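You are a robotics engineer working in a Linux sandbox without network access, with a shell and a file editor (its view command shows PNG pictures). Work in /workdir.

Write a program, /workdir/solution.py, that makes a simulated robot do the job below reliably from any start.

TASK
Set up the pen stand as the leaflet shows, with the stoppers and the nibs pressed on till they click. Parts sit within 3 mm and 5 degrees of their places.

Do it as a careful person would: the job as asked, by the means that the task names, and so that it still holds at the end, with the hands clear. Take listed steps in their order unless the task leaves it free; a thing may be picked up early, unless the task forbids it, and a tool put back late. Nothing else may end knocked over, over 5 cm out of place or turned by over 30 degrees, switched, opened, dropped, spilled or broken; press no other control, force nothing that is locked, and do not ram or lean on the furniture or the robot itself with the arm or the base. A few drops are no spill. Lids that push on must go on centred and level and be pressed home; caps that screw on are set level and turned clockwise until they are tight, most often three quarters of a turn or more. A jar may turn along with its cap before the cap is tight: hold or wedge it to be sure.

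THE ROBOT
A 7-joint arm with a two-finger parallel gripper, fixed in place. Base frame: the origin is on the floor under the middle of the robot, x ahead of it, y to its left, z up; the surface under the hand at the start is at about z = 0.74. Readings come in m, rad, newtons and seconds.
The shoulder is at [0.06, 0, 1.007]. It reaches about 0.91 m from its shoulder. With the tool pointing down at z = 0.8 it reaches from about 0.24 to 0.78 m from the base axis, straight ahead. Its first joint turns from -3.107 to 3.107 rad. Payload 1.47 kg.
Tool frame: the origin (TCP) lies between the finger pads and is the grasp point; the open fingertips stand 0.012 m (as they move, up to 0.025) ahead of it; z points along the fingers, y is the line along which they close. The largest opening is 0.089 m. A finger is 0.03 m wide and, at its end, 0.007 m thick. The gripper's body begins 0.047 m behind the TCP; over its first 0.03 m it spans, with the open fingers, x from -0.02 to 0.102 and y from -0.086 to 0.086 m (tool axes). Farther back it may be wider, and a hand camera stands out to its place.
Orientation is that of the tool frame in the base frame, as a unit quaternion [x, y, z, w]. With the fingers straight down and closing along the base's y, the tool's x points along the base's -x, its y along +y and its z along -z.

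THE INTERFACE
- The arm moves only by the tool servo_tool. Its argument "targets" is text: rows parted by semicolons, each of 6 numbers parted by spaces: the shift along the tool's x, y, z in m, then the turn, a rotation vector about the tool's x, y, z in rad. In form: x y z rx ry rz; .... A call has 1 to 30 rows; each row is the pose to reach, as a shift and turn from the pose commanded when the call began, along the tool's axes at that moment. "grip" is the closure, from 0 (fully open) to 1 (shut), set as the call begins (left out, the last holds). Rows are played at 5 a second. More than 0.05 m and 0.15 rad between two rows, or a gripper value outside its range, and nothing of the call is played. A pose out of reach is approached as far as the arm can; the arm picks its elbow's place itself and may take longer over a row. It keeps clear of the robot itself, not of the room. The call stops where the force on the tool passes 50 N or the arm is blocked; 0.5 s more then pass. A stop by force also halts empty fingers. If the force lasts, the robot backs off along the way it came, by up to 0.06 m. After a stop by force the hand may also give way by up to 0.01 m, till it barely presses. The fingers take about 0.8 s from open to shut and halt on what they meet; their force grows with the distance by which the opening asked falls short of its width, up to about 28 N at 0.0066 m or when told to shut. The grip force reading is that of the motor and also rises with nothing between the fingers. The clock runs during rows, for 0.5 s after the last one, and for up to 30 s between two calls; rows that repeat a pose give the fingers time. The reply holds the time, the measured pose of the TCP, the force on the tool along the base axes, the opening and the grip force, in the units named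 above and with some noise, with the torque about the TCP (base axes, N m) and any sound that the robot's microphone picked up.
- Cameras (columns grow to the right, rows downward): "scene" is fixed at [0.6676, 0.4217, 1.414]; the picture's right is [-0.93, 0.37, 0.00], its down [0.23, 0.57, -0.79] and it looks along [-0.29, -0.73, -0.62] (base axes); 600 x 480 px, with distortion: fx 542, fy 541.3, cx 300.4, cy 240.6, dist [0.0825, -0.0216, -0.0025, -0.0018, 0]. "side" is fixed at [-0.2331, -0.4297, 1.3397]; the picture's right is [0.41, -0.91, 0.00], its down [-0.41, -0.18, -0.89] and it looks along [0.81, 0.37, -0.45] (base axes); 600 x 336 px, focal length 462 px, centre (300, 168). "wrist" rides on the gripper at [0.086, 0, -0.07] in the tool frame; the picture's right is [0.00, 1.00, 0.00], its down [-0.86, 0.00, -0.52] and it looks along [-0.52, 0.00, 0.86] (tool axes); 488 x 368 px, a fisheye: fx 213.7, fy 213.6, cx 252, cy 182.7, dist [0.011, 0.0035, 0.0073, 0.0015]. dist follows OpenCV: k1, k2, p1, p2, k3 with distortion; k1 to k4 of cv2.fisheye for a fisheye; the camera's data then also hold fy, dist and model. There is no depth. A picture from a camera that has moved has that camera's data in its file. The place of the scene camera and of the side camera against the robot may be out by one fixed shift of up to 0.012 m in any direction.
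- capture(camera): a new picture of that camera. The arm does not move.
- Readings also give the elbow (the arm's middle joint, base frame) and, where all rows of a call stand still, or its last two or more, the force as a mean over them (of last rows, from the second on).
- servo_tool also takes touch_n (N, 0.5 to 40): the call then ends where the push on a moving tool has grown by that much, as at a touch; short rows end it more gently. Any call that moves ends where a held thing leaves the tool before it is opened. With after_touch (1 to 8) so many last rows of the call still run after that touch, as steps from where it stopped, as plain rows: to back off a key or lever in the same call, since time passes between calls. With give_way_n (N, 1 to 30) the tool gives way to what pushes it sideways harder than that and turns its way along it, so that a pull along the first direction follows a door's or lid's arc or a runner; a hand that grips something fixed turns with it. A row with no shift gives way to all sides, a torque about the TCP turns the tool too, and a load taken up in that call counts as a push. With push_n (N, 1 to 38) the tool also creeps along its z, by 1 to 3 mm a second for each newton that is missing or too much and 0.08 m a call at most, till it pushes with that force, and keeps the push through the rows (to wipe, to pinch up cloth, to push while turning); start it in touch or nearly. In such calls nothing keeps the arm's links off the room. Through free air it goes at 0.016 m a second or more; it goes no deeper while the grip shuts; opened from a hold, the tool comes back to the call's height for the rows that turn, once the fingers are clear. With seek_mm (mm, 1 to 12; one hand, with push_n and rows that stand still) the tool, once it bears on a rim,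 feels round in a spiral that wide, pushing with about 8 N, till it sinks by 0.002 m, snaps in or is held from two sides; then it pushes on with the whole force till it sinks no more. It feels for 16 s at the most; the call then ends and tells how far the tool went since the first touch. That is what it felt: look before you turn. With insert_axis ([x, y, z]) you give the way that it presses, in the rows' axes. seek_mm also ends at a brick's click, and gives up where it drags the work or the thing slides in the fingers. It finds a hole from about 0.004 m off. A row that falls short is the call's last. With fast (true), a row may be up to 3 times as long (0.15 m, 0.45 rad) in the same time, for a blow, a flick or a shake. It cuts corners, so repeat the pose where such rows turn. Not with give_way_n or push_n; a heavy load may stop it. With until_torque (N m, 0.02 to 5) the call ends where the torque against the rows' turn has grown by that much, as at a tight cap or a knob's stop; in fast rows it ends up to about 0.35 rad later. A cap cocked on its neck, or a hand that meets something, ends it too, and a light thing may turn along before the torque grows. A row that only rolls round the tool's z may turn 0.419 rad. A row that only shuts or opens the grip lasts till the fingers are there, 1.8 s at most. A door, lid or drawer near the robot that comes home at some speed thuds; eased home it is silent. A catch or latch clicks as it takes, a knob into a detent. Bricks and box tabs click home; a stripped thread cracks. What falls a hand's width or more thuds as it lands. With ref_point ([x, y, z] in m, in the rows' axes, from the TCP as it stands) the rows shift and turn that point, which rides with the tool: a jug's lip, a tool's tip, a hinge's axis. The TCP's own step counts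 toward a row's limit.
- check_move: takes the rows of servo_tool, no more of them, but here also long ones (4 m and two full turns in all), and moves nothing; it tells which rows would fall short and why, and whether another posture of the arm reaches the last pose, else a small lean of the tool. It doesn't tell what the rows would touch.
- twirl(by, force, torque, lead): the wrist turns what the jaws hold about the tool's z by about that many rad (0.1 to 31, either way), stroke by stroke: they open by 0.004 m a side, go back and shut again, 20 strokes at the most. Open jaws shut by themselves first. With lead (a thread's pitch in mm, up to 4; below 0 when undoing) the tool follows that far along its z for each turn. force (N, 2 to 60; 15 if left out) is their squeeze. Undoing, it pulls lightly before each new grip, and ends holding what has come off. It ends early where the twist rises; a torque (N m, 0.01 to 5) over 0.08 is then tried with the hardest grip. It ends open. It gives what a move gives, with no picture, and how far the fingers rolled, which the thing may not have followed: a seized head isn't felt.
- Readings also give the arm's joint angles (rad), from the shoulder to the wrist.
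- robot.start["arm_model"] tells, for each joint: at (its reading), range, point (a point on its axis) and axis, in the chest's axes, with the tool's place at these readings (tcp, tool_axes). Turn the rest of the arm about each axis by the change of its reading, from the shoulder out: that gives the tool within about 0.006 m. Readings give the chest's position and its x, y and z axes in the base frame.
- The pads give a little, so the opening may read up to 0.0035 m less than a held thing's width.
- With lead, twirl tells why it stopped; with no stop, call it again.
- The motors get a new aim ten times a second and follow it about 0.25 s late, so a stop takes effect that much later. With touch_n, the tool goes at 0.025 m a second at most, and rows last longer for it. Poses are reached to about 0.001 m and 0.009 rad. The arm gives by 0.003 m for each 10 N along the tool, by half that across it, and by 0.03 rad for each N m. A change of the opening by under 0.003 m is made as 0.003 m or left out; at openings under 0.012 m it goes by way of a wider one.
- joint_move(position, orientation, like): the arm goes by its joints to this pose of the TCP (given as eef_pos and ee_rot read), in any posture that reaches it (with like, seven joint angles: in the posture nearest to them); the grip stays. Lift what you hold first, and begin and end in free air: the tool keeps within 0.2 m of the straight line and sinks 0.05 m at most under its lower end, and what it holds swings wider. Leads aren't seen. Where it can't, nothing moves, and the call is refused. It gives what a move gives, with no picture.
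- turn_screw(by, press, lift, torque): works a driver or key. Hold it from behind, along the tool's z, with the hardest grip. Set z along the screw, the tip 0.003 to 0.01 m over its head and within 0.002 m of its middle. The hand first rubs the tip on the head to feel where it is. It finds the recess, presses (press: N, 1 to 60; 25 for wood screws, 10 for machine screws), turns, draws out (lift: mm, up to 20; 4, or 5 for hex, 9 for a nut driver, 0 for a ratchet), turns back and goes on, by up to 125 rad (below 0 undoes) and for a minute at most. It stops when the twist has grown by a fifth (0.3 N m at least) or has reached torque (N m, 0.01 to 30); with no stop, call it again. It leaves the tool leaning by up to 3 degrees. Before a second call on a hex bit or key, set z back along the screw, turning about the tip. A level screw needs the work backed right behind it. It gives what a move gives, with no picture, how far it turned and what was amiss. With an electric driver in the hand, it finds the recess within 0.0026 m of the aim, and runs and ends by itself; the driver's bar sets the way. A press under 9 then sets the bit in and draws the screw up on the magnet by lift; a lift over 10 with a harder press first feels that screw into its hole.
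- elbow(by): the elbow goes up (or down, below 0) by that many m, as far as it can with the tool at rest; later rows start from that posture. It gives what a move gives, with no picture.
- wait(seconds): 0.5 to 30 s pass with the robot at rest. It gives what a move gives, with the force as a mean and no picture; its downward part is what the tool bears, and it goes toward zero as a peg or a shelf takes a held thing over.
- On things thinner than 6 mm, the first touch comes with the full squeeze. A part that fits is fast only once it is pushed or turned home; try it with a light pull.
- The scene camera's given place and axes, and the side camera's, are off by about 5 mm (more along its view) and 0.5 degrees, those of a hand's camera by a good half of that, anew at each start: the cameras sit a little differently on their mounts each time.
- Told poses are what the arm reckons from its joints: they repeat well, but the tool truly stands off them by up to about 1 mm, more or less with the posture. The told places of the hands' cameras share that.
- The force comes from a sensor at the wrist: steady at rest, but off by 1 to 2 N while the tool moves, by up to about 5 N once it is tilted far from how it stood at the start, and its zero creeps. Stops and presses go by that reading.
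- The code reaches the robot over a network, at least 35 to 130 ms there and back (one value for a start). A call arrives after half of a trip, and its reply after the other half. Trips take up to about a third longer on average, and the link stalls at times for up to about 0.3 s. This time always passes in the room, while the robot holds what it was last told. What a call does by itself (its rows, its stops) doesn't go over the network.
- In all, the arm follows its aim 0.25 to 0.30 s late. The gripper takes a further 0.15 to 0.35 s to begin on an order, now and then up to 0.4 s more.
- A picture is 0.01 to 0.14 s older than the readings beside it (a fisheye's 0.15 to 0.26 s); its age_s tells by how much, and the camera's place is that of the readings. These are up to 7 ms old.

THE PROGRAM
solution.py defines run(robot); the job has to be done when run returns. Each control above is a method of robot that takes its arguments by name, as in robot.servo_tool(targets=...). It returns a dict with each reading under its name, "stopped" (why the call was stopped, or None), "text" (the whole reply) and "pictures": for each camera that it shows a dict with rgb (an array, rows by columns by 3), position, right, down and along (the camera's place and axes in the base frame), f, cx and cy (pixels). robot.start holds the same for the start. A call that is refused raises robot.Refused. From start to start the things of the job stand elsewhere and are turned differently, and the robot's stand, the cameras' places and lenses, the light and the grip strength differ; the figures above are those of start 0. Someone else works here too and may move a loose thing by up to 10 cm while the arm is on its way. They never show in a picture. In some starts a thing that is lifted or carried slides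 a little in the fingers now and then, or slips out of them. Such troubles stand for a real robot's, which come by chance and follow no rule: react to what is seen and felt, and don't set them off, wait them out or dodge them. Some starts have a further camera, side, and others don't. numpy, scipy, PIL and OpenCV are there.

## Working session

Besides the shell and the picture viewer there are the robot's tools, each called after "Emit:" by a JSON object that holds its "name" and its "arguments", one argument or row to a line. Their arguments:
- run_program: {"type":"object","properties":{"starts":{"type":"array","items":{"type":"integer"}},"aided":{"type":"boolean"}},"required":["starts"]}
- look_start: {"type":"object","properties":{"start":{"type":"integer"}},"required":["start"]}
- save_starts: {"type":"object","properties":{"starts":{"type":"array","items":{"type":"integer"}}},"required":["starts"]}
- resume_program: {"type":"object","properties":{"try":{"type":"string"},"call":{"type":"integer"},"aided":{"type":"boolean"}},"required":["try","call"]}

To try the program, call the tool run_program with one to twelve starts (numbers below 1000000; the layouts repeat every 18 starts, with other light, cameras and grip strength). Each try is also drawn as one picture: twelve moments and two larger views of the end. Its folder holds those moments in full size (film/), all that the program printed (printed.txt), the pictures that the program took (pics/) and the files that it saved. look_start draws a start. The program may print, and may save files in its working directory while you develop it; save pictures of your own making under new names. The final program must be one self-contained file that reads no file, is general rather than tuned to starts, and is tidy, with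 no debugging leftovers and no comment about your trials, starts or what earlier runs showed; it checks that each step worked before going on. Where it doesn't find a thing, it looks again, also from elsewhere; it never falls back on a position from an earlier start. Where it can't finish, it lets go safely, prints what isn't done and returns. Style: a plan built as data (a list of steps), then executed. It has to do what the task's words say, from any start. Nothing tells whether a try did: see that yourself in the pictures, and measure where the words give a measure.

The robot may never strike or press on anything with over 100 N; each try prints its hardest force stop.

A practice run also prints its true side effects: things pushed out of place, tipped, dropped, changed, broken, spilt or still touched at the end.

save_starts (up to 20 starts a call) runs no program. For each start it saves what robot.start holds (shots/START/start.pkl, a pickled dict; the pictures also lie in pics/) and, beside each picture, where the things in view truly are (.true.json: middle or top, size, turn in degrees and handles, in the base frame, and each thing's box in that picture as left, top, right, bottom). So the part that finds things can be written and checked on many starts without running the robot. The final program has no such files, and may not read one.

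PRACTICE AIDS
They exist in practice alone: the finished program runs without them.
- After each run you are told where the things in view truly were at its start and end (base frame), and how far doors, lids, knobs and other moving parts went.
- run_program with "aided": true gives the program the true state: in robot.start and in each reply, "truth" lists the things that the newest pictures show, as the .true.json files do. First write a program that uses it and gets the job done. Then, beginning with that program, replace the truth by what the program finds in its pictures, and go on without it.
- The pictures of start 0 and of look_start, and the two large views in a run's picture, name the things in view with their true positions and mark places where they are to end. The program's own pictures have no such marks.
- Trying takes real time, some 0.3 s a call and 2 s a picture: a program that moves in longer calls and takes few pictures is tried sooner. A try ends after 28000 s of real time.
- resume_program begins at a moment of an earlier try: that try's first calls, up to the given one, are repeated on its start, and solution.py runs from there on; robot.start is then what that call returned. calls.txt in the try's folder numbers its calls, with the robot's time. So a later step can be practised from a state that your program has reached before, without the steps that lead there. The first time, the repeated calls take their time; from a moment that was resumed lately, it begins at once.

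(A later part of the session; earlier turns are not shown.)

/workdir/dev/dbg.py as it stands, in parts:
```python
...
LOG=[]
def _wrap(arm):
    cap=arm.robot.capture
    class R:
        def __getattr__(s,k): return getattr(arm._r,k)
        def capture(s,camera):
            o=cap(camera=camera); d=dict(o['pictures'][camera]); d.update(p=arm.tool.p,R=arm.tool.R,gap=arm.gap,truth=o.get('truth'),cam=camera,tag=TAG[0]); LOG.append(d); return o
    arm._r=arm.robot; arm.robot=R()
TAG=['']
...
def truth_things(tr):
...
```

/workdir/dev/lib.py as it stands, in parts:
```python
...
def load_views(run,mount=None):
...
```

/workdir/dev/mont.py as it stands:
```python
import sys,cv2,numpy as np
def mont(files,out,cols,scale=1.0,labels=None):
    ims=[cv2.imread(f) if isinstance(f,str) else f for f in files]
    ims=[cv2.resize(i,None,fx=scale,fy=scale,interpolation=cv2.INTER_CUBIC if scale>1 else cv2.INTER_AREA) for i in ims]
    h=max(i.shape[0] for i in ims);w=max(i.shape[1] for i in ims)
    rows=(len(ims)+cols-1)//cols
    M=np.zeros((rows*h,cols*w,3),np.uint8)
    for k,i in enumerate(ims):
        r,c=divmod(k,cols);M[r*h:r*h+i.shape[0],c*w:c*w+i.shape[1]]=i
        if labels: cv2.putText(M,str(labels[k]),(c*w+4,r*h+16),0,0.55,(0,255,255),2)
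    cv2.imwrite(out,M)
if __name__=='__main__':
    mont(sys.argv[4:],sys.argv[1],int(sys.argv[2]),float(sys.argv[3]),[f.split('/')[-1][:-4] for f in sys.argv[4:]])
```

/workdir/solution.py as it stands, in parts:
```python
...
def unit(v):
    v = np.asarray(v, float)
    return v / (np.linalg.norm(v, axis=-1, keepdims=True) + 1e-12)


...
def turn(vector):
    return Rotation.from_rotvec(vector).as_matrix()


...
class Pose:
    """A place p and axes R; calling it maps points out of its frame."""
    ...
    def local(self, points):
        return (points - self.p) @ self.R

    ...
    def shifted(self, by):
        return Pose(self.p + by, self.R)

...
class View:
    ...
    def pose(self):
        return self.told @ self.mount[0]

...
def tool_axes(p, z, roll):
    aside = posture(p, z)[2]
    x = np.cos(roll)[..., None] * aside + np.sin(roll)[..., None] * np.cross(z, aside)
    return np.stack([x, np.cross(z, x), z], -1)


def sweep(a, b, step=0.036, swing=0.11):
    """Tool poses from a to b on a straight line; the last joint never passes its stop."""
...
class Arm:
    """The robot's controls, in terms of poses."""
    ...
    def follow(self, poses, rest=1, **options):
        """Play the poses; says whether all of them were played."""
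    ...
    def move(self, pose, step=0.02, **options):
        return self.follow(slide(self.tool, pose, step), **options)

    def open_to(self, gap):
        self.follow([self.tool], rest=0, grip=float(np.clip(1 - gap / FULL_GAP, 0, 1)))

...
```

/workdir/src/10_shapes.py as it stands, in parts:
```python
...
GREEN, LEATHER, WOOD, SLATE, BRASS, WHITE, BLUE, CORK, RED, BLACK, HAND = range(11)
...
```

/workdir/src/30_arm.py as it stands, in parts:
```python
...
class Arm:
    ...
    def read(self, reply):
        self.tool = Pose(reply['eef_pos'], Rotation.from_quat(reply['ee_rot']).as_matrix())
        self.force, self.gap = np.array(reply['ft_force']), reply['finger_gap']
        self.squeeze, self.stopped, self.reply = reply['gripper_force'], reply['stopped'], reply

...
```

Emit:
{"name": "resume_program", "arguments": {
  "try": "007_start3",
  "call": 199,
  "aided": true
}}

```text
start 3: the program ran to its end; ended at 312 s after 20 calls; force stops 0; side effects: none; picture: runs/011_start3/film.png
truly, at the start (base frame, m): slate stand base middle [0.535, 0.233, 0.779], turned 7.0 degrees; china inkwell middle [0.382, 0.254, 0.766], turned -73.0 degrees; black pen holder middle [0.55, 0.141, 0.82], turned 100.0 degrees; china inkwell middle [0.483, 0.408, 0.766], turned -45.0 degrees; red pen holder middle [0.599, 0.15, 0.82], turned 100.0 degrees; brass stopper middle [0.395, 0.186, 0.764], turned -90.0 degrees; gilt nib middle [0.452, 0.124, 0.799], turned -80.0 degrees; brass stopper middle [0.426, 0.328, 0.764], turned -28.0 degrees; gilt nib middle [0.501, 0.133, 0.799], turned -80.0 degrees; brown desk board middle [0.496, 0.279, 0.745], turned -80.0 degrees; nib block middle [0.525, 0.137, 0.768], turned -80.0 degrees
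truly, at the end (base frame, m): slate stand base middle [0.535, 0.233, 0.779], turned 7.0 degrees; china inkwell middle [0.508, 0.214, 0.776], turned 141.0 degrees; black pen holder middle [0.468, 0.255, 0.838], turned 97.0 degrees; china inkwell middle [0.568, 0.221, 0.776], turned 172.0 degrees; red pen holder middle [0.594, 0.271, 0.838], turned 95.0 degrees; brass stopper middle [0.508, 0.214, 0.801], turned 125.0 degrees; gilt nib middle [0.469, 0.266, 0.916], turned -14.0 degrees; brass stopper middle [0.568, 0.221, 0.801], turned -172.0 degrees; gilt nib middle [0.594, 0.271, 0.914], turned -12.0 degrees; brown desk board middle [0.497, 0.279, 0.745], turned -80.0 degrees; nib block middle [0.526, 0.137, 0.768], turned -80.0 degrees; leaflet middle [0.819, 0.191, 0.873], turned -94.0 degrees
on [-0.1  0.4 11.6] [ 0.6 -0.5  0.7] 0.0081 [] stopped in row 6: the force on t 285.5
shut [  0.2   0.6 -24.3] [0.3 0.  0. ] 0.0 []  t 289.1
top [ -0.3   0.5 -19.5] [ 0.4 -0.3  0.2] 0.0 [] stopped in row 4: the force on t 291.4
8 [ -0.2   2.2 -18.6] [ 0.7 -0.5  8.4] 0.0 []  t 293.4
10 [ -0.3   0.8 -18. ] [ 0.7 -0.4  9.8] 0.0 []  t 295.2
12 [ -0.1   0.6 -17.9] [ 0.7 -0.6 11.8] 0.0 []  t 297.0
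13 [ -0.4   0.7 -17.9] [ 0.4 -0.6 12.3] 0.0 []  t 298.8
14 [ -0.4   1.  -17.7] [ 0.8 -0.4 14.5] 0.0 []  t 300.6
15 [ -0.3   0.8 -17.7] [ 0.6 -0.8 15.3] 0.0 []  t 302.4
16 [  0.1   0.5 -17.6] [ 0.4 -0.7 15.9] 0.0 []  t 304.2
18 [ -0.5   0.3 -17.5] [ 0.8 -0.6 17.8] 0.0 []  t 306.1
20 [ -0.4   1.  -17.6] [ 0.8 -1.  20.1] 0.0 []  t 307.9
24 [ -0.    1.3 -17.4] [ 0.7 -1.2 24. ] 0.0 []  t 309.7
[{'name': 'red pen holder', 'centre': [0.594, 0.271, 0.838], 'size': [0.012, 0.012, 0.129], 'yaw': 95.0, 'tilt': 0, 'foot_top_z': [0.774, 0.903]}, {'name': 'gilt nib', 'centre': [0.469, 0.266, 0.916], 'size': [0.008, 0.008, 0.038], 'yaw': -14.0, 'tilt': 37, 'foot_top_z': [0.898, 0.934]}, {'name': 'gilt nib', 'centre': [0.594, 0.271, 0.914], 'size': [0.008, 0.008, 0.038], 'yaw': -12.0, 'tilt': 0, 'foot_top_z': [0.895, 0.933]}, {'name': 'nib block', 'centre': [0.526, 0.137, 0.768], 'size': [0.044, 0.196, 0.037], 'yaw': -80.0, 'tilt': 0, 'foot_top_z': [0.75, 0.787]}]
```

```bash
cd /workdir; cat > dev/e4.py <<'E'
def run(robot):
    robot.start=robot.wait(seconds=0.5)
    A=Arm(robot); H=A.tool
    def sh(tag):
        o=A.reply; print(tag,(H.local(A.tool.p)*1000).round(1),A.force,o['finger_gap'],[l for l in o['text'].split('\n') if 'heard' in l or 'went' in l],(o['stopped'] or '')[:30],'t',o['time'])
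    ok=A.move(A.tool.shifted(-Z*0.007),0.003,touch_n=2); sh('on')
    A.move(Pose(A.tool.p,turn(Z*1.0)@A.tool.R)); sh('turned')
    ok=A.move(A.tool.shifted(-Z*0.007),0.003,touch_n=2); sh('on'); T=A.tool
    for f in (8,10,11,12,13,14,15,16,18):
        A.follow([Pose([*T.p[:2],A.tool.p[2]],T.R)],rest=5,push_n=f); sh(f)
    A.open_to(0.03); A.move(A.tool.shifted(Z*0.04)); o=robot.capture(camera='wrist'); print([t for t in o['truth'] if 'nib' in t['name'] or 'red' in t['name']])
E
cat src/*.py dev/e4.py > solution.py
```

```text
(no output)
```

Emit:
{"name": "resume_program", "arguments": {
  "try": "007_start3",
  "call": 199,
  "aided": true
}}

```text
start 3: the program ran to its end; ended at 309 s after 16 calls; force stops 0; side effects: none; picture: runs/012_start3/film.png
truly, at the start (base frame, m): slate stand base middle [0.535, 0.233, 0.779], turned 7.0 degrees; china inkwell middle [0.382, 0.254, 0.766], turned -73.0 degrees; black pen holder middle [0.55, 0.141, 0.82], turned 100.0 degrees; china inkwell middle [0.483, 0.408, 0.766], turned -45.0 degrees; red pen holder middle [0.599, 0.15, 0.82], turned 100.0 degrees; brass stopper middle [0.395, 0.186, 0.764], turned -90.0 degrees; gilt nib middle [0.452, 0.124, 0.799], turned -80.0 degrees; brass stopper middle [0.426, 0.328, 0.764], turned -28.0 degrees; gilt nib middle [0.501, 0.133, 0.799], turned -80.0 degrees; brown desk board middle [0.496, 0.279, 0.745], turned -80.0 degrees; nib block middle [0.525, 0.137, 0.768], turned -80.0 degrees
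truly, at the end (base frame, m): slate stand base middle [0.535, 0.233, 0.779], turned 7.0 degrees; china inkwell middle [0.508, 0.214, 0.776], turned 141.0 degrees; black pen holder middle [0.468, 0.255, 0.838], turned 97.0 degrees; china inkwell middle [0.568, 0.221, 0.776], turned 172.0 degrees; red pen holder middle [0.594, 0.271, 0.838], turned 96.0 degrees; brass stopper middle [0.508, 0.214, 0.801], turned 125.0 degrees; gilt nib middle [0.469, 0.267, 0.916], turned -14.0 degrees; brass stopper middle [0.568, 0.221, 0.801], turned -172.0 degrees; gilt nib middle [0.594, 0.271, 0.913], turned 64.0 degrees; brown desk board middle [0.497, 0.279, 0.745], turned -80.0 degrees; nib block middle [0.526, 0.137, 0.768], turned -80.0 degrees; leaflet middle [0.819, 0.191, 0.873], turned -94.0 degrees
on [0.1 0.1 7.6] [ 0.5 -0.1  0. ] 0.0081 []  t 285.1
turned [-0.4  0.3  7.6] [ 0.5 -0.4  0.2] 0.0081 []  t 287.9
on [-0.3  1.  11.2] [ 0.8 -0.3  0.3] 0.0081 [] stopped in row 4: the force on t 289.3
8 [ 0.3  2.8 11.6] [ 0.8 -0.2  9.1] 0.0081 []  t 291.1
10 [ 0.   1.2 11.6] [ 0.6  0.  10. ] 0.0081 []  t 292.9
11 [-0.2  1.7 11.7] [ 0.5 -0.1 11.2] 0.0081 []  t 294.7
12 [-0.5  0.6 11.7] [ 0.5 -0.3 11.5] 0.0081 []  t 296.5
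13 [-0.1  0.4 11.7] [ 0.5 -0.4 12.7] 0.0081 []  t 298.3
14 [ 0.5  2.  12.7] [ 0.5 -0.3 13.4] 0.0081 ['heard: snap']  t 300.1
15 [-0.8  1.  12.8] [ 0.8 -0.2 14.7] 0.0081 []  t 301.9
16 [-0.9  1.1 12.8] [ 0.9 -0.2 16. ] 0.0081 []  t 303.7
18 [ 0.7  1.7 13.3] [ 0.6  0.  18. ] 0.0081 []  t 305.5
[{'name': 'red pen holder', 'centre': [0.594, 0.271, 0.838], 'size': [0.012, 0.012, 0.129], 'yaw': 96.0, 'tilt': 0, 'foot_top_z': [0.774, 0.903]}, {'name': 'gilt nib', 'centre': [0.469, 0.267, 0.916], 'size': [0.008, 0.008, 0.038], 'yaw': -14.0, 'tilt': 38, 'foot_top_z': [0.898, 0.934]}, {'name': 'gilt nib', 'centre': [0.594, 0.271, 0.913], 'size': [0.008, 0.008, 0.038], 'yaw': 64.0, 'tilt': 0, 'foot_top_z': [0.894, 0.932]}, {'name': 'nib block', 'centre': [0.526, 0.137, 0.768], 'size': [0.044, 0.196, 0.037], 'yaw': -80.0, 'tilt': 0, 'foot_top_z': [0.75, 0.787]}]
```

```bash
cd /workdir; cat > dev/e4.py <<'E'
def run(robot):
    robot.start=robot.wait(seconds=0.5)
    A=Arm(robot); H=A.tool
    def sh(tag):
        o=A.reply; print(tag,(H.local(A.tool.p)*1000).round(1),A.force,o['finger_gap'],[l for l in o['text'].split('\n') if 'heard' in l or 'went' in l],(o['stopped'] or '')[:30],'t',o['time'])
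    ok=A.move(A.tool.shifted(-Z*0.014),0.003,touch_n=2); sh('on')
    C=A.tool
    A.open_to(0.016); A.move(C.shifted(Z*0.014))
    A.open_to(0.0); sh('shut'); T=A.tool
    for f in (8,12,14,16,20,24,28):
        A.follow([Pose([*T.p[:2],A.tool.p[2]],T.R)],rest=5,push_n=f); sh(f)
    A.open_to(0.03); A.move(A.tool.shifted(Z*0.04)); o=robot.capture(camera='wrist'); print([t for t in o['truth'] if 'nib' in t['name'] or 'red' in t['name']])
E
cat src/*.py dev/e4.py > solution.py; grep -h -o "gap 0.0[0-4][0-9]* [0-9.]*" runs/00[2-5]*/printed.txt | sort | uniq -c | head; ls runs
```

```text
      1 gap 0.008 0.0
      2 gap 0.008 27.5
      2 gap 0.008 27.6
      1 gap 0.008 28.4
      1 gap 0.0124 27.6
      1 gap 0.0124 27.8
      2 gap 0.0124 27.9
      1 gap 0.0124 28.0
      1 gap 0.0128 0.0
      1 gap 0.0128 0.1
002_start16
003_start13
004_start13
005_start5
006_start0
006_start1
006_start2
006_start3
006_start4
006_start5
006_start6
006_start7
006_start8
007_start3
008_start3
009_start3
010_start3
011_start3
012_start3
```

Emit:
{"name": "resume_program", "arguments": {
  "try": "007_start3",
  "call": 199,
  "aided": true
}}

```text
start 3: the program ran to its end; ended at 305 s after 15 calls; force stops 0; side effects: none; picture: runs/013_start3/film.png
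truly, at the start (base frame, m): slate stand base middle [0.535, 0.233, 0.779], turned 7.0 degrees; china inkwell middle [0.382, 0.254, 0.766], turned -73.0 degrees; black pen holder middle [0.55, 0.141, 0.82], turned 100.0 degrees; china inkwell middle [0.483, 0.408, 0.766], turned -45.0 degrees; red pen holder middle [0.599, 0.15, 0.82], turned 100.0 degrees; brass stopper middle [0.395, 0.186, 0.764], turned -90.0 degrees; gilt nib middle [0.452, 0.124, 0.799], turned -80.0 degrees; brass stopper middle [0.426, 0.328, 0.764], turned -28.0 degrees; gilt nib middle [0.501, 0.133, 0.799], turned -80.0 degrees; brown desk board middle [0.496, 0.279, 0.745], turned -80.0 degrees; nib block middle [0.525, 0.137, 0.768], turned -80.0 degrees
truly, at the end (base frame, m): slate stand base middle [0.535, 0.233, 0.779], turned 7.0 degrees; china inkwell middle [0.508, 0.214, 0.776], turned 141.0 degrees; black pen holder middle [0.468, 0.255, 0.838], turned 97.0 degrees; china inkwell middle [0.568, 0.221, 0.776], turned 172.0 degrees; red pen holder middle [0.594, 0.271, 0.838], turned 96.0 degrees; brass stopper middle [0.508, 0.214, 0.801], turned 125.0 degrees; gilt nib middle [0.469, 0.266, 0.916], turned -14.0 degrees; brass stopper middle [0.568, 0.221, 0.801], turned -172.0 degrees; gilt nib middle [0.594, 0.271, 0.913], turned 6.0 degrees; brown desk board middle [0.497, 0.279, 0.745], turned -80.0 degrees; nib block middle [0.526, 0.137, 0.768], turned -80.0 degrees; leaflet middle [0.819, 0.191, 0.873], turned -94.0 degrees
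on [-0.1  0.4 11.6] [ 0.6 -0.5  0.7] 0.0081 [] stopped in row 6: the force on t 285.5
shut [ 0.   0.8 -2.9] [ 0.6 -0.2  0. ] 0.0076 []  t 288.9
8 [ 0.1  2.1 -2.4] [ 0.7 -0.2  8.4] 0.0076 []  t 290.7
12 [ 0.4  1.3 -2. ] [ 0.7 -0.2 12.1] 0.0076 []  t 292.5
14 [ 0.6  1.5 -1.2] [ 0.8  0.  13.2] 0.0076 ['heard: snap']  t 294.4
16 [-0.2  1.6 -0.9] [ 0.4  0.  16.2] 0.0076 []  t 296.1
20 [ 0.1  1.  -0.2] [ 0.7 -0.5 19. ] 0.0076 []  t 298.0
24 [0.2 2.1 1.9] [ 0.7 -0.4 23.8] 0.0076 []  t 299.8
28 [0.3 2.3 2. ] [ 0.6 -0.3 28.3] 0.0076 []  t 301.6
[{'name': 'red pen holder', 'centre': [0.594, 0.271, 0.838], 'size': [0.012, 0.012, 0.129], 'yaw': 96.0, 'tilt': 0, 'foot_top_z': [0.774, 0.903]}, {'name': 'gilt nib', 'centre': [0.469, 0.266, 0.916], 'size': [0.008, 0.008, 0.038], 'yaw': -14.0, 'tilt': 37, 'foot_top_z': [0.898, 0.934]}, {'name': 'gilt nib', 'centre': [0.594, 0.271, 0.913], 'size': [0.008, 0.008, 0.038], 'yaw': 6.0, 'tilt': 0, 'foot_top_z': [0.894, 0.932]}, {'name': 'nib block', 'centre': [0.526, 0.137, 0.768], 'size': [0.044, 0.196, 0.037], 'yaw': -80.0, 'tilt': 0, 'foot_top_z': [0.75, 0.787]}]
```

```bash
cd /workdir
cat dev/col.py dev/t2.py; python3 - <<'E'
exec(open('/workdir/dev/lib.py').read())
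F=pickle.load(open('dev/fitted.pkl','rb')); print(type(F),list(F)[:3]); k=list(F)[1]; print(str(F[k])[:600])
L=pickle.load(open('runs/006_start2/log.pkl','rb')); 
for c in L[1:]: print(c['tag'],c['cam'],c['p'],c['R'][:,0].round(2),c['R'][:,2].round(2))
for t in L[2]['truth']: print(t)
E
```

```text
from lib import *
NAMES='GREEN LEATHER WOOD SLATE BRASS WHITE BLUE CORK RED BLACK HAND'.split()
data=[]
for run,mp,mR,TT in pickle.load(open('dev/fitted.pkl','rb')):
    V,x=load_views(run,[Pose(mp,mR)]); T=[Thing(k,Pose(p,R)) for k,p,R in TT]; board=[t for t in T if t.kind=='board'][0]
    for v in V[1:8]:
        px=np.stack(np.meshgrid(np.arange(488.),np.arange(368.)),-1).reshape(-1,2); D=v.rays(px)
        d,s=cast([t for t in T if t.kind!='leaflet']+[v.hand],v.pose.p,D); P=board.pose.local(v.pose.p+D*d[:,None])
        s[(s==GREEN)&~((abs(P[:,0])<.25)&(abs(P[:,1])<.16))]=99; s[~v.inside(px)]=99
        s=s.reshape(368,488).astype(np.uint8); k=np.ones((3,3),np.uint8); s[cv2.erode(s,k)!=cv2.dilate(s,k)]=99
        data.append((run,cv2.GaussianBlur(v.rgb,(0,0),0.7).astype(np.float16),s))
pickle.dump(data,open('dev/col.pkl','wb'))
for run,rgb,s in data[::4]:
    L=np.log(rgb.astype(float)+6); f=np.stack([L[...,0]-L[...,1],L[...,2]-L[...,1],L.mean(-1)],-1)
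    print(run[-7:],' '.join('%s(%.2f %.2f %.1f)'%(NAMES[c][:3],*np.median(f[s==c],0)) for c in (0,1,2,3,4,5,8) if (s==c).sum()>20))
from lib import *
F={r[0]:r for r in pickle.load(open('dev/fitted.pkl','rb'))}
r=F['004_start13']; V,x=load_views('004_start13',[Pose(r[1],r[2])])
base=[Pose(p,R) for k,p,R in r[3] if k=='base'][0]
def side(v,o,w,z0,z1,res=0.0001):
    a=v.pose.p-o; u=unit(np.cross(Z,a))
    xs=np.arange(-w,w,res); zs=np.arange(z1,z0,-res)
    P=o+xs[None,:,None]*u+zs[:,None,None]*Z
    im=v.sample(v.rgb,v.project(P)).clip(0,255)[...,::-1]; im=(255*(im/255)**.7).astype(np.uint8).copy()
    for z in np.arange(np.ceil(z0*200)/200,z1,0.005): y=int((z1-z)/res); cv2.line(im,(0,y),(14,y),(0,255,0),1); cv2.line(im,(im.shape[1]//2-5,y),(im.shape[1]//2+5,y),(0,255,0),1); cv2.putText(im,'%d'%round(z*1000),(14,y+4),0,.4,(0,255,255),1)
    for x in np.arange(-.01,.011,.005): c=int((x+w)/res); cv2.line(im,(c,0),(c,im.shape[0]),(0,160,0),1)
    return im
ims=[]
for v,s in ((V[18],1),(V[19],1),(V[16],-1),(V[5],-1),(V[7],-1),(V[12],1)):
    ims.append(side(v,base([s*.064,.03,0]),.016,.005,.08))
mont(ims,'dev/m1.png',6)
<class 'list'> [('006_start0', array([-0.003 , -0.0018,  0.0034]), array([[ 1.    ,  0.0008, -0.0006],
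       [-0.0008,  1.    ,  0.0031],
       [ 0.0006, -0.0031,  1.    ]]), [('base', array([ 0.5918, -0.1145,  0.75  ]), array([[-0.6718, -0.7407, -0.    ],
       [ 0.7407, -0.6718, -0.0001],
       [ 0.    , -0.    ,  1.    ]])), ('inkwell', array([ 0.7157, -0.0801,  0.75  ]), array([[-0.0872, -0.9962,  0.    ],
       [ 0.9962, -0.0872, -0.    ],
       [ 0.    ,  0.    ,  1.    ]])), ('black holder', array([ 0.4524, -0.23  ,  0.756 ]), array([[ 0.6692, -0.743 ,  0.002 ],
       [ 0.743 ,  0.6692,  0.0052],
       [-0.0052, -0.002 ,  1.    ]])), ('inkwell', array([ 0.4267, -0.035 ,  0.75  ]), array([[ 0.4997, -0.8662, -0.    ],
       [ 0.8662,  0.4997,  0.    ],
       [-0.    , -0.    ,  1.    ]])), ('red holder', array([ 0.4893, -0.2634,  0.756 ]), array([[ 0.6693, -0.743 ,  0.002 ],
       [ 0.743 ,  0.6693,  0.0036],
       [-0.004 , -0.001 ,  1.    ]])), ('stopper', array([ 0.5717, -0.2446,  0.75  ]), array([[ 0.7543,  0.6565,  0.    ],
       [-0.6565,  0.7543, -0.    ],
       [-0.    ,  0.    ,  1.    ]])), ('nib', array([ 0.3784, -0.1627,  0.78  ]), array([[-0.7206,  0.6933,  0.    ],
       [-0.6933, -0.7206, -0.    ],
       [ 0.    , -0.    ,  1.    ]])), ('stopper', array([0.5041, 0.0027, 0.75  ]), array([[ 0.9976, -0.0694, -0.    ],
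       [ 0.0694,  0.9976,  0.    ],
       [ 0.    , -0.    ,  1.    ]])), ('nib', array([ 0.4154, -0.1964,  0.78  ]), array([[-0.698,  0.716,  0.   ],
       [-0.716, -0.698,  0.   ],
       [ 0.   , -0.   ,  1.   ]])), ('board', array([ 0.5273, -0.1023,  0.74  ]), array([[-0.6722,  0.7404,  0.    ],
       [-0.7404, -0.6722, -0.    ],
       [ 0.    , -0.    ,  1.    ]])), ('block', array([ 0.4337, -0.2128,  0.75  ]), array([[-0.6711,  0.7414,  0.    ],
       [-0.7414, -0.6711,  0.    ],
       [ 0.    , -0.    ,  1.    ]]))]), ('006_start1', array([ 0.0017, -0.0005, -0.0028]), array([[ 1.    , -0.0002,  0.0015],
       [ 0.0002,  1.    ,  0.0062],
       [-0.0015, -0.0062,  1.    ]]), [('base', array([0.6601, 0.152 , 0.75  ]), array([[-0.0024, -1.    ,  0.    ],
       [ 1.    , -0.0024, -0.    ],
       [ 0.    ,  0.    ,  1.    ]])), ('inkwell', array([0.6586, 0.2789, 0.75  ]), array([[-0.9946,  0.1037,  0.    ],
       [-0.1037, -0.9946,  0.    ],
       [ 0.    ,  0.    ,  1.    ]])), ('black holder', array([0.6472, 0.031 , 0.756 ]), array([[-0.0013, -1.    , -0.0005],
       [ 1.    , -0.0013, -0.0007],
       [ 0.0007, -0.0005,  1.    ]])), ('inkwell', array([0.7366, 0.3029, 0.75  ]), array([[ 0.6693,  0.743 ,  0.    ],
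       [-0.743 ,  0.6693,  0.    ],
       [-0.    , -0.    ,  1.    ]])), ('red holder', array([0.6967, 0.0315, 0.756 ]), array([[-0.0014, -1.    ,  0.0027],
       [ 1.    , -0.0014, -0.0022],
       [ 0.0022,  0.0027,  1.    ]])), ('nib', array([0.5472, 0.0307, 0.78  ]), array([[-0.1444,  0.9895,  0.    ],
       [-0.9895, -0.1444,  0.    ],
       [ 0.    , -0.    ,  1.    ]])), ('stopper', array([0.5131, 0.1527, 0.75  ]), array([[-0.9998,  0.0175,  0.    ],
       [-0.0175, -0.9998,  0.    ],
       [ 0.    ,  0.    ,  1.    ]])), ('nib', array([0.5974, 0.0307, 0.78  ]), array([[-0.1564,  0.9877,  0.    ],
       [-0.9877, -0.1564,  0.    ],
       [ 0.    , -0.    ,  1.    ]])), ('block', array([0.6223, 0.0309, 0.75  ]), array([[ 0.0008,  1.    , -0.    ],
       [-1.    ,  0.0008, -0.    ],
       [-0.    ,  0.    ,  1.    ]])), ('board', array([0.6169, 0.1757, 0.74  ]), array([[ 0.0021,  1.    , -0.    ],
       [-1.    ,  0.0021,  0.    ],
       [ 0.    ,  0.    ,  1.    ]]))]), ('006_start2', array([ 0.0008,  0.0017, -0.0035]), array([[ 1.    , -0.0052,  0.0068],
       [ 0.0052,  1.    ,  0.0009],
       [-0.0068, -0.0009,  1.    ]]), [('base', array([0.6359, 0.3133, 0.75  ]), array([[ 0.0178,  0.9998, -0.    ],
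       [-0.9998,  0.0178,  0.    ],
       [ 0.    ,  0.    ,  1.    ]])), ('black holder', array([0.6338, 0.1682, 0.756 ]), array([[-0.0161, -0.9999, -0.0024],
       [ 0.9999, -0.0161,  0.0032],
       [-0.0032, -0.0023,  1.    ]])), ('inkwell', array([0.6415, 0.4612, 0.75  ]), array([[ 0.1728, -0.985 ,  0.    ],
       [ 0.985 ,  0.1728,  0.    ],
       [-0.    , -0.    ,  1.    ]])), ('red holder', array([0.684 , 0.1691, 0.756 ]), array([[-0.0171, -0.9998, -0.0033],
       [ 0.9999, -0.0171,  0.0009],
       [-0.0009, -0.0032,  1.    ]])), ('stopper', array([0.4751, 0.2777, 0.75  ]), array([[-0.8569, -0.5155, -0.    ],
       [ 0.5155, -0.8569,  0.    ],
       [-0.    ,  0.    ,  1.    ]])), ('nib', array([0.5339, 0.1664, 0.78  ]), array([[-0.1399,  0.9902,  0.    ],
       [-0.9902, -0.1399,  0.    ],
       [ 0.    , -0.    ,  1.    ]])), ('stopper', array([0.531 , 0.3327, 0.75  ]), array([[-0.5156, -0.8568, -0.    ],
       [ 0.8568, -0.5156, -0.    ],
       [-0.    , -0.    ,  1.    ]])), ('nib', array([0.584 , 0.1673, 0.78  ]), array([[-0.1765,  0.9843,  0.    ],
       [-0.9843, -0.1765,  0.    ],
       [ 0.    , -0.    ,  1.    ]])), ('block', array([0.6085, 0.1679, 0.75  ]), array([[ 0.0173,  0.9999,  0.    ],
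       [-0.9999,  0.0173,  0.    ],
       [ 0.    , -0.    ,  1.    ]])), ('board', array([0.6013, 0.3125, 0.74  ]), array([[ 0.0167,  0.9999,  0.    ],
       [-0.9999,  0.0167,  0.0001],
       [ 0.0001, -0.    ,  1.    ]]))])]Traceback (most recent call last):
  File "<stdin>", line 2, in <module>
TypeError: list indices must be integers or slices, not tuple
```

```bash
cd /workdir; cat > dev/e5.py <<'E'
def run(robot):
    try: run2(robot)
    finally: _pk.dump(LOG,open('log.pkl','wb'))
def run2(robot):
    A=Arm(robot); _wrap(A)
    def down(p,roll,z=-Z): return Pose(p,tool_axes(np.array(p,float),unit(z),np.array(roll)))
    def look(tag): TAG[0]=tag; return A.look()
    A.follow(sweep(A.tool,down([0.48,0.1,1.07],-2.75,[.2,0,-1]))); look('first'); T=truth_things(LOG[-1]['truth'])
    c=[t for t in T if t.kind=='board'][0].pose.p
    for roll in (-2.4,-0.8,0.8,2.4):
        A.follow(sweep(A.tool,down([c[0]-0.01,c[1],0.965],roll))); look('cal')
        if A.stopped: print(A.stopped)
E
cat src/*.py dev/dbg.py dev/e5.py > solution.py
```

```text
(no output)
```

Emit:
{"name": "run_program", "arguments": {
  "starts": [27,28,29,30,31,32,33,34,35],
  "aided": true
}}

```text
start 27: the program ran to its end; ended at 17 s after 10 calls; force stops 0; side effects: none; picture: runs/014_start27/film.png
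truly, at the start (base frame, m): slate stand base middle [0.652, 0.112, 0.779], turned -179.0 degrees; china inkwell middle [0.446, 0.227, 0.76], turned 105.0 degrees; black pen holder middle [0.653, 0.002, 0.82], turned 92.0 degrees; china inkwell middle [0.598, 0.316, 0.766], turned 18.0 degrees; red pen holder middle [0.703, 0.004, 0.82], turned 92.0 degrees; brass stopper middle [0.502, 0.142, 0.764], turned -51.0 degrees; gilt nib middle [0.553, 0.0, 0.799], turned -88.0 degrees; brass stopper middle [0.621, 0.235, 0.764], turned 27.0 degrees; gilt nib middle [0.603, 0.001, 0.799], turned -88.0 degrees
truly, at the end (base frame, m): slate stand base middle [0.652, 0.112, 0.779], turned -179.0 degrees; china inkwell middle [0.446, 0.227, 0.76], turned 105.0 degrees; black pen holder middle [0.653, 0.002, 0.82], turned 92.0 degrees; china inkwell middle [0.598, 0.316, 0.766], turned 18.0 degrees; red pen holder middle [0.703, 0.004, 0.82], turned 92.0 degrees; brass stopper middle [0.502, 0.142, 0.764], turned -51.0 degrees; gilt nib middle [0.553, 0.0, 0.799], turned -88.0 degrees; brass stopper middle [0.621, 0.235, 0.764], turned 27.0 degrees; gilt nib middle [0.603, 0.001, 0.799], turned -88.0 degrees; brown desk board middle [0.618, 0.147, 0.745], turned -88.0 degrees; nib block middle [0.628, 0.002, 0.768], turned -88.0 degrees; leaflet middle [0.882, 0.27, 0.873], turned -90.0 degrees

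start 28: the program ran to its end; ended at 16 s after 10 calls; force stops 0; side effects: none; picture: runs/014_start28/film.png
truly, at the start (base frame, m): slate stand base middle [0.548, 0.205, 0.779], turned -90.0 degrees; china inkwell middle [0.485, 0.369, 0.766], turned -132.0 degrees; black pen holder middle [0.543, 0.06, 0.82], turned 90.0 degrees; china inkwell middle [0.676, 0.359, 0.76], turned -130.0 degrees; red pen holder middle [0.593, 0.06, 0.82], turned 90.0 degrees; brass stopper middle [0.642, 0.252, 0.764], turned 172.0 degrees; gilt nib middle [0.443, 0.06, 0.799], turned -90.0 degrees; brass stopper middle [0.425, 0.24, 0.764], turned -75.0 degrees; gilt nib middle [0.493, 0.06, 0.799], turned -90.0 degrees; nib block middle [0.518, 0.06, 0.768], turned -90.0 degrees; brown desk board middle [0.513, 0.205, 0.745], turned -90.0 degrees
truly, at the end (base frame, m): slate stand base middle [0.548, 0.205, 0.779], turned -90.0 degrees; china inkwell middle [0.485, 0.369, 0.766], turned -132.0 degrees; black pen holder middle [0.543, 0.06, 0.82], turned 90.0 degrees; china inkwell middle [0.676, 0.359, 0.76], turned -130.0 degrees; red pen holder middle [0.593, 0.06, 0.82], turned 90.0 degrees; brass stopper middle [0.642, 0.252, 0.764], turned 172.0 degrees; gilt nib middle [0.443, 0.06, 0.799], turned -90.0 degrees; brass stopper middle [0.425, 0.24, 0.764], turned -75.0 degrees; gilt nib middle [0.493, 0.06, 0.799], turned -90.0 degrees; brown desk board middle [0.513, 0.205, 0.745], turned -90.0 degrees; nib block middle [0.518, 0.06, 0.768], turned -90.0 degrees; leaflet middle [0.808, 0.212, 0.873], turned -86.0 degrees

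start 29: the program ran to its end; ended at 16 s after 10 calls; force stops 0; side effects: none; picture: runs/014_start29/film.png
truly, at the start (base frame, m): slate stand base middle [0.577, 0.197, 0.779], turned 6.0 degrees; china inkwell middle [0.583, 0.379, 0.766], turned -68.0 degrees; black pen holder middle [0.548, 0.078, 0.82], turned 91.0 degrees; china inkwell middle [0.351, 0.21, 0.76], turned 102.0 degrees; red pen holder middle [0.598, 0.079, 0.82], turned 91.0 degrees; brass stopper middle [0.346, 0.373, 0.752], turned -73.0 degrees; gilt nib middle [0.448, 0.077, 0.799], turned -89.0 degrees; brass stopper middle [0.457, 0.318, 0.764], turned -115.0 degrees; gilt nib middle [0.498, 0.078, 0.799], turned -89.0 degrees; brown desk board middle [0.517, 0.223, 0.745], turned -89.0 degrees; nib block middle [0.523, 0.078, 0.768], turned -89.0 degrees
truly, at the end (base frame, m): slate stand base middle [0.577, 0.197, 0.779], turned 6.0 degrees; china inkwell middle [0.583, 0.379, 0.766], turned -68.0 degrees; black pen holder middle [0.548, 0.078, 0.82], turned 91.0 degrees; china inkwell middle [0.351, 0.21, 0.76], turned 102.0 degrees; red pen holder middle [0.598, 0.079, 0.82], turned 91.0 degrees; brass stopper middle [0.346, 0.373, 0.752], turned -73.0 degrees; gilt nib middle [0.448, 0.077, 0.799], turned -89.0 degrees; brass stopper middle [0.457, 0.318, 0.764], turned -115.0 degrees; gilt nib middle [0.498, 0.078, 0.799], turned -89.0 degrees; brown desk board middle [0.517, 0.223, 0.745], turned -89.0 degrees; nib block middle [0.523, 0.078, 0.768], turned -89.0 degrees; leaflet middle [0.834, 0.271, 0.873], turned -93.0 degrees

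start 30: the program ran to its end; ended at 16 s after 10 calls; force stops 0; side effects: none; picture: runs/014_start30/film.png
truly, at the start (base frame, m): slate stand base middle [0.639, 0.213, 0.779], turned -100.0 degrees; china inkwell middle [0.641, 0.377, 0.766], turned -96.0 degrees; black pen holder middle [0.609, 0.071, 0.82], turned 80.0 degrees; china inkwell middle [0.744, 0.342, 0.766], turned 174.0 degrees; red pen holder middle [0.658, 0.062, 0.82], turned 80.0 degrees; brass stopper middle [0.459, 0.376, 0.752], turned -75.0 degrees; gilt nib middle [0.51, 0.088, 0.799], turned -100.0 degrees; brass stopper middle [0.511, 0.163, 0.764], turned 104.0 degrees; gilt nib middle [0.559, 0.079, 0.799], turned -100.0 degrees; nib block middle [0.584, 0.075, 0.768], turned -100.0 degrees; brown desk board middle [0.604, 0.219, 0.745], turned -100.0 degrees
truly, at the end (base frame, m): slate stand base middle [0.639, 0.213, 0.779], turned -100.0 degrees; china inkwell middle [0.641, 0.377, 0.766], turned -96.0 degrees; black pen holder middle [0.609, 0.071, 0.82], turned 80.0 degrees; china inkwell middle [0.744, 0.342, 0.766], turned 174.0 degrees; red pen holder middle [0.658, 0.062, 0.82], turned 80.0 degrees; brass stopper middle [0.459, 0.376, 0.752], turned -75.0 degrees; gilt nib middle [0.51, 0.088, 0.799], turned -100.0 degrees; brass stopper middle [0.511, 0.163, 0.764], turned 104.0 degrees; gilt nib middle [0.559, 0.079, 0.799], turned -100.0 degrees; brown desk board middle [0.604, 0.219, 0.745], turned -100.0 degrees; nib block middle [0.584, 0.075, 0.768], turned -100.0 degrees; leaflet middle [0.915, 0.217, 0.873], turned -81.0 degrees

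start 31: the program ran to its end; ended at 26 s after 11 calls; force stops 0; side effects: none; picture: runs/014_start31/film.png
truly, at the start (base frame, m): slate stand base middle [0.494, 0.218, 0.779], turned -83.0 degrees; china inkwell middle [0.348, 0.354, 0.766], turned 104.0 degrees; black pen holder middle [0.508, 0.074, 0.82], turned 97.0 degrees; china inkwell middle [0.441, 0.372, 0.766], turned 10.0 degrees; red pen holder middle [0.557, 0.08, 0.82], turned 97.0 degrees; brass stopper middle [0.291, 0.192, 0.752], turned 103.0 degrees; gilt nib middle [0.408, 0.061, 0.799], turned -83.0 degrees; brass stopper middle [0.398, 0.267, 0.764], turned -142.0 degrees; gilt nib middle [0.458, 0.067, 0.799], turned -83.0 degrees; nib block middle [0.483, 0.07, 0.768], turned -83.0 degrees; clear pane middle [0.455, -0.445, 0.777], turned -90.0 degrees; clear pane middle [0.497, -0.445, 0.777], turned -90.0 degrees; clear pane middle [0.539, -0.445, 0.777], turned -90.0 degrees; backing board middle [0.58, -0.445, 0.777], turned -90.0 degrees
truly, at the end (base frame, m): slate stand base middle [0.494, 0.218, 0.779], turned -83.0 degrees; china inkwell middle [0.348, 0.354, 0.766], turned 104.0 degrees; black pen holder middle [0.508, 0.074, 0.82], turned 97.0 degrees; china inkwell middle [0.441, 0.372, 0.766], turned 10.0 degrees; red pen holder middle [0.557, 0.08, 0.82], turned 97.0 degrees; brass stopper middle [0.291, 0.192, 0.752], turned 103.0 degrees; gilt nib middle [0.408, 0.061, 0.799], turned -83.0 degrees; brass stopper middle [0.398, 0.267, 0.764], turned -142.0 degrees; gilt nib middle [0.458, 0.067, 0.799], turned -83.0 degrees; brown desk board middle [0.459, 0.214, 0.745], turned -83.0 degrees; nib block middle [0.483, 0.07, 0.768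], turned -83.0 degrees; leaflet middle [0.774, 0.279, 0.873], turned -88.0 degrees

start 32: the program ran to its end; ended at 15 s after 10 calls; force stops 0; side effects: none; picture: runs/014_start32/film.png
truly, at the start (base frame, m): slate stand base middle [0.598, 0.158, 0.779], turned -90.0 degrees; china inkwell middle [0.724, 0.257, 0.76], turned -52.0 degrees; black pen holder middle [0.592, 0.013, 0.82], turned 90.0 degrees; china inkwell middle [0.389, 0.157, 0.76], turned -104.0 degrees; red pen holder middle [0.642, 0.013, 0.82], turned 90.0 degrees; brass stopper middle [0.496, 0.313, 0.764], turned 72.0 degrees; gilt nib middle [0.492, 0.014, 0.799], turned -90.0 degrees; brass stopper middle [0.494, 0.106, 0.764], turned -149.0 degrees; gilt nib middle [0.542, 0.013, 0.799], turned -90.0 degrees; brown desk board middle [0.563, 0.158, 0.745], turned -90.0 degrees; nib block middle [0.567, 0.013, 0.768], turned -90.0 degrees
truly, at the end (base frame, m): slate stand base middle [0.598, 0.158, 0.779], turned -90.0 degrees; china inkwell middle [0.724, 0.257, 0.76], turned -52.0 degrees; black pen holder middle [0.592, 0.013, 0.82], turned 90.0 degrees; china inkwell middle [0.389, 0.157, 0.76], turned -104.0 degrees; red pen holder middle [0.642, 0.013, 0.82], turned 90.0 degrees; brass stopper middle [0.496, 0.313, 0.764], turned 72.0 degrees; gilt nib middle [0.492, 0.014, 0.799], turned -90.0 degrees; brass stopper middle [0.494, 0.106, 0.764], turned -149.0 degrees; gilt nib middle [0.542, 0.013, 0.799], turned -90.0 degrees; brown desk board middle [0.563, 0.158, 0.745], turned -90.0 degrees; nib block middle [0.567, 0.013, 0.768], turned -90.0 degrees; leaflet middle [0.883, 0.221, 0.873], turned -90.0 degrees

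start 33: the program ran to its end; ended at 17 s after 10 calls; force stops 0; side effects: none; picture: runs/014_start33/film.png
truly, at the start (base frame, m): slate stand base middle [0.595, 0.221, 0.779], turned -93.0 degrees; china inkwell middle [0.386, 0.202, 0.761], turned -93.0 degrees; black pen holder middle [0.582, 0.077, 0.82], turned 87.0 degrees; china inkwell middle [0.689, 0.345, 0.766], turned 121.0 degrees; red pen holder middle [0.632, 0.074, 0.82], turned 87.0 degrees; brass stopper middle [0.457, 0.34, 0.764], turned -177.0 degrees; gilt nib middle [0.482, 0.082, 0.799], turned -93.0 degrees; brass stopper middle [0.495, 0.244, 0.764], turned -29.0 degrees; gilt nib middle [0.532, 0.079, 0.799], turned -93.0 degrees; brown desk board middle [0.56, 0.223, 0.745], turned -93.0 degrees
truly, at the end (base frame, m): slate stand base middle [0.595, 0.221, 0.779], turned -93.0 degrees; china inkwell middle [0.386, 0.202, 0.761], turned -93.0 degrees; black pen holder middle [0.582, 0.077, 0.82], turned 87.0 degrees; china inkwell middle [0.689, 0.345, 0.766], turned 121.0 degrees; red pen holder middle [0.632, 0.074, 0.82], turned 87.0 degrees; brass stopper middle [0.457, 0.34, 0.764], turned -177.0 degrees; gilt nib middle [0.482, 0.082, 0.799], turned -93.0 degrees; brass stopper middle [0.495, 0.244, 0.764], turned -29.0 degrees; gilt nib middle [0.532, 0.079, 0.799], turned -93.0 degrees; brown desk board middle [0.56, 0.223, 0.745], turned -93.0 degrees; nib block middle [0.557, 0.078, 0.768], turned -93.0 degrees; leaflet middle [0.858, 0.228, 0.873], turned -92.0 degrees

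start 34: the program ran to its end; ended at 16 s after 10 calls; force stops 0; side effects: none; picture: runs/014_start34/film.png
truly, at the start (base frame, m): slate stand base middle [0.648, 0.178, 0.779], turned -86.0 degrees; china inkwell middle [0.624, 0.321, 0.766], turned 71.0 degrees; black pen holder middle [0.653, 0.033, 0.82], turned 94.0 degrees; china inkwell middle [0.766, 0.3, 0.76], turned -85.0 degrees; red pen holder middle [0.703, 0.036, 0.82], turned 94.0 degrees; brass stopper middle [0.486, -0.038, 0.755], turned -90.0 degrees; gilt nib middle [0.553, 0.026, 0.799], turned -86.0 degrees; brass stopper middle [0.515, 0.119, 0.764], turned -161.0 degrees; gilt nib middle [0.603, 0.029, 0.799], turned -86.0 degrees; brown desk board middle [0.613, 0.175, 0.745], turned -86.0 degrees; nib block middle [0.628, 0.031, 0.768], turned -86.0 degrees
truly, at the end (base frame, m): slate stand base middle [0.648, 0.178, 0.779], turned -86.0 degrees; china inkwell middle [0.624, 0.321, 0.766], turned 71.0 degrees; black pen holder middle [0.653, 0.033, 0.82], turned 94.0 degrees; china inkwell middle [0.766, 0.3, 0.76], turned -85.0 degrees; red pen holder middle [0.703, 0.036, 0.82], turned 94.0 degrees; brass stopper middle [0.486, -0.038, 0.755], turned -90.0 degrees; gilt nib middle [0.553, 0.026, 0.799], turned -86.0 degrees; brass stopper middle [0.515, 0.119, 0.764], turned -161.0 degrees; gilt nib middle [0.603, 0.029, 0.799], turned -86.0 degrees; brown desk board middle [0.613, 0.175, 0.745], turned -86.0 degrees; nib block middle [0.628, 0.031, 0.768], turned -86.0 degrees; leaflet middle [0.886, 0.202, 0.873], turned -89.0 degrees

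start 35: the program crashed; ended at 4 s after 3 calls; force stops 0; side effects: none; picture: runs/014_start35/film.png
truly, at the start (base frame, m): slate stand base middle [0.69, 0.273, 0.778], turned 180.0 degrees; china inkwell middle [0.446, 0.321, 0.761], turned 75.0 degrees; black pen holder middle [0.655, 0.098, 0.82], turned 94.0 degrees; china inkwell middle [0.68, 0.387, 0.766], turned 94.0 degrees; red pen holder middle [0.705, 0.101, 0.82], turned 94.0 degrees; brass stopper middle [0.699, 0.176, 0.764], turned 66.0 degrees; gilt nib middle [0.555, 0.091, 0.799], turned -86.0 degrees; brass stopper middle [0.559, 0.296, 0.764], turned 2.0 degrees; gilt nib middle [0.605, 0.094, 0.799], turned -86.0 degrees; nib block middle [0.63, 0.096, 0.768], turned -86.0 degrees
truly, at the end (base frame, m): slate stand base middle [0.69, 0.273, 0.778], turned 180.0 degrees; china inkwell middle [0.446, 0.321, 0.761], turned 75.0 degrees; black pen holder middle [0.655, 0.098, 0.82], turned 94.0 degrees; china inkwell middle [0.68, 0.387, 0.766], turned 94.0 degrees; red pen holder middle [0.705, 0.101, 0.82], turned 94.0 degrees; brass stopper middle [0.699, 0.176, 0.764], turned 66.0 degrees; gilt nib middle [0.555, 0.091, 0.799], turned -86.0 degrees; brass stopper middle [0.559, 0.296, 0.764], turned 2.0 degrees; gilt nib middle [0.605, 0.094, 0.799], turned -86.0 degrees; nib block middle [0.63, 0.096, 0.768], turned -86.0 degrees
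Traceback (most recent call last):
  File "solution.py", line 556, in run
    try: run2(robot)
         ~~~~^^^^^^^
  File "solution.py", line 563, in run2
    c=[t for t in T if t.kind=='board'][0].pose.p
      ~~~~~~~~~~~~~~~~~~~~~~~~~~~~~~~~~^^^
IndexError: list index out of range
```

```bash
cd /workdir; cat > dev/col3.py <<'E'
from lib import *
NAMES='GREEN LEATHER WOOD SLATE BRASS WHITE BLUE CORK RED BLACK HAND'.split()
data=pickle.load(open(sys.argv[1] if len(sys.argv)>1 else 'dev/col.pkl','rb'))
rng=np.random.default_rng(0)
def feat(rgb):
    L=np.log(rgb.astype(np.float32)+6); return np.stack([L[...,0]-L[...,1],L[...,2]-L[...,1],L.mean(-1)],-1)
runs=sorted({d[0] for d in data}); S={c:[] for c in range(11)}
for r in runs:
    F=np.vstack([feat(rgb)[s<99] for q,rgb,s in data if q==r]); s=np.concatenate([s[s<99] for q,rgb,s in data if q==r])
    off=(np.median(F[s==0],0)+np.median(F[s==1],0))/2-(0.17,-0.2,4.75)
    print(r,off.round(2),end='; ')
    for c in range(11):
        f=F[s==c]-off
        if len(f): S[c].append(f[rng.permutation(len(f))[:1500]])
print()
def gmm(f,K):
    q=np.argsort(f[:,2]); m=np.array([f[p].mean(0) for p in np.array_split(q,K)]); v=np.tile(f.var(0),(K,1)); w=np.ones(K)/K
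    for it in range(40):
        d=((f[:,None]-m)**2/v).sum(-1); lp=np.log(w)-.5*np.log(v).sum(1)-4.5*np.log1p(d/6)
        r=np.exp(lp-lp.max(1,keepdims=True)); r/=r.sum(1,keepdims=True); u=r*9/(6+d)
        m=(u.T@f)/u.sum(0)[:,None]; v=np.array([(u[:,k,None]*(f-m[k])**2).sum(0)/r[:,k].sum() for k in range(K)]); v=np.maximum(v,np.array([.035,.045,.15])**2); w=r.mean(0)
    return w,m,np.sqrt(v)
for c in range(11):
    if not S[c]: continue
    f=np.vstack(S[c]); w,m,s=gmm(f,{4:5,2:4,5:3,3:3}.get(c,2 if c!=1 else 3))
    print('    %s: [%s],'%(NAMES[c],', '.join('(%.2f, %.2f, %.1f, %.2f, %.2f, %.2f)'%(*m[k],*s[k]) for k in range(len(w)))),'#',len(f),w.round(2))
E
python3 dev/col3.py; python3 - <<'E'
import sys; sys.path.insert(0,'dev')
from lib import *
ims=[]
for r in ('014_start29','014_start34'):
    V,x=load_views(r); ims+=[v.rgb[...,::-1].astype(np.uint8) for v in V[:4]]
mont(ims,'/tmp/a.png',4)
E
```

```text
004_start13 [-0.03  0.04 -0.08]; 006_start0 [ 0.01 -0.07 -0.14]; 006_start1 [-0.03  0.   -0.51]; 006_start2 [-0.01 -0.01  0.01]; 006_start3 [ 0.03 -0.1  -0.11]; 006_start4 [-0.08  0.08  0.04]; 006_start5 [-0.02  0.03  0.03]; 006_start6 [0.05 0.   0.09]; 006_start7 [-0.05  0.09  0.11]; 006_start8 [ 0.06 -0.03  0.19]; 
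    GREEN: [(-0.26, -0.25, 4.5, 0.10, 0.07, 0.21), (-0.16, -0.16, 5.0, 0.04, 0.04, 0.17)], # 15000 [0.12 0.88]
    LEATHER: [(0.71, -0.57, 3.7, 0.07, 0.16, 0.30), (0.57, -0.31, 4.3, 0.04, 0.06, 0.16), (0.48, -0.21, 4.6, 0.04, 0.04, 0.15)], # 15000 [0.13 0.23 0.64]
    WOOD: [(0.42, -1.12, 3.8, 0.04, 0.20, 0.27), (0.34, -0.69, 4.5, 0.04, 0.10, 0.16), (0.29, -0.46, 4.8, 0.04, 0.06, 0.15), (0.25, -0.35, 5.0, 0.04, 0.05, 0.15)], # 15000 [0.18 0.2  0.29 0.33]
    SLATE: [(0.07, -0.11, 3.3, 0.24, 0.17, 0.52), (-0.04, 0.00, 4.4, 0.04, 0.04, 0.28), (-0.02, -0.00, 4.8, 0.04, 0.04, 0.15)], # 15000 [0.13 0.39 0.49]
    BRASS: [(0.39, -1.76, 3.5, 0.08, 0.28, 0.33), (0.29, -1.65, 3.8, 0.05, 0.25, 0.27), (0.25, -1.08, 4.3, 0.04, 0.16, 0.27), (0.20, -0.71, 4.8, 0.04, 0.12, 0.26), (0.14, -0.41, 5.2, 0.05, 0.10, 0.16)], # 15000 [0.22 0.22 0.22 0.19 0.14]
    WHITE: [(0.20, -0.18, 4.4, 0.09, 0.11, 0.27), (0.03, -0.06, 5.4, 0.04, 0.04, 0.15), (-0.00, -0.01, 5.6, 0.04, 0.04, 0.18)], # 13500 [0.1  0.53 0.37]
    BLUE: [(0.23, 0.61, 3.6, 0.22, 0.15, 0.15), (-0.14, 0.22, 4.1, 0.25, 0.13, 0.25)], # 500 [0.39 0.61]
    CORK: [(0.85, -0.82, 2.8, 0.06, 0.07, 0.15), (0.65, -1.09, 3.1, 0.10, 0.19, 0.34)], # 18 [0.42 0.58]
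    RED: [(1.30, -1.22, 3.4, 0.11, 0.18, 0.15), (1.05, -0.98, 3.7, 0.14, 0.30, 0.15)], # 12345 [0.78 0.22]
    BLACK: [(0.51, -0.76, 2.8, 0.15, 0.29, 0.16), (0.47, -1.23, 3.4, 0.04, 0.21, 0.32)], # 12888 [0.84 0.16]
    HAND: [(0.11, -0.45, 3.1, 0.15, 0.28, 0.53), (0.04, -0.11, 4.9, 0.05, 0.06, 0.28)], # 15000 [0.39 0.61]
```

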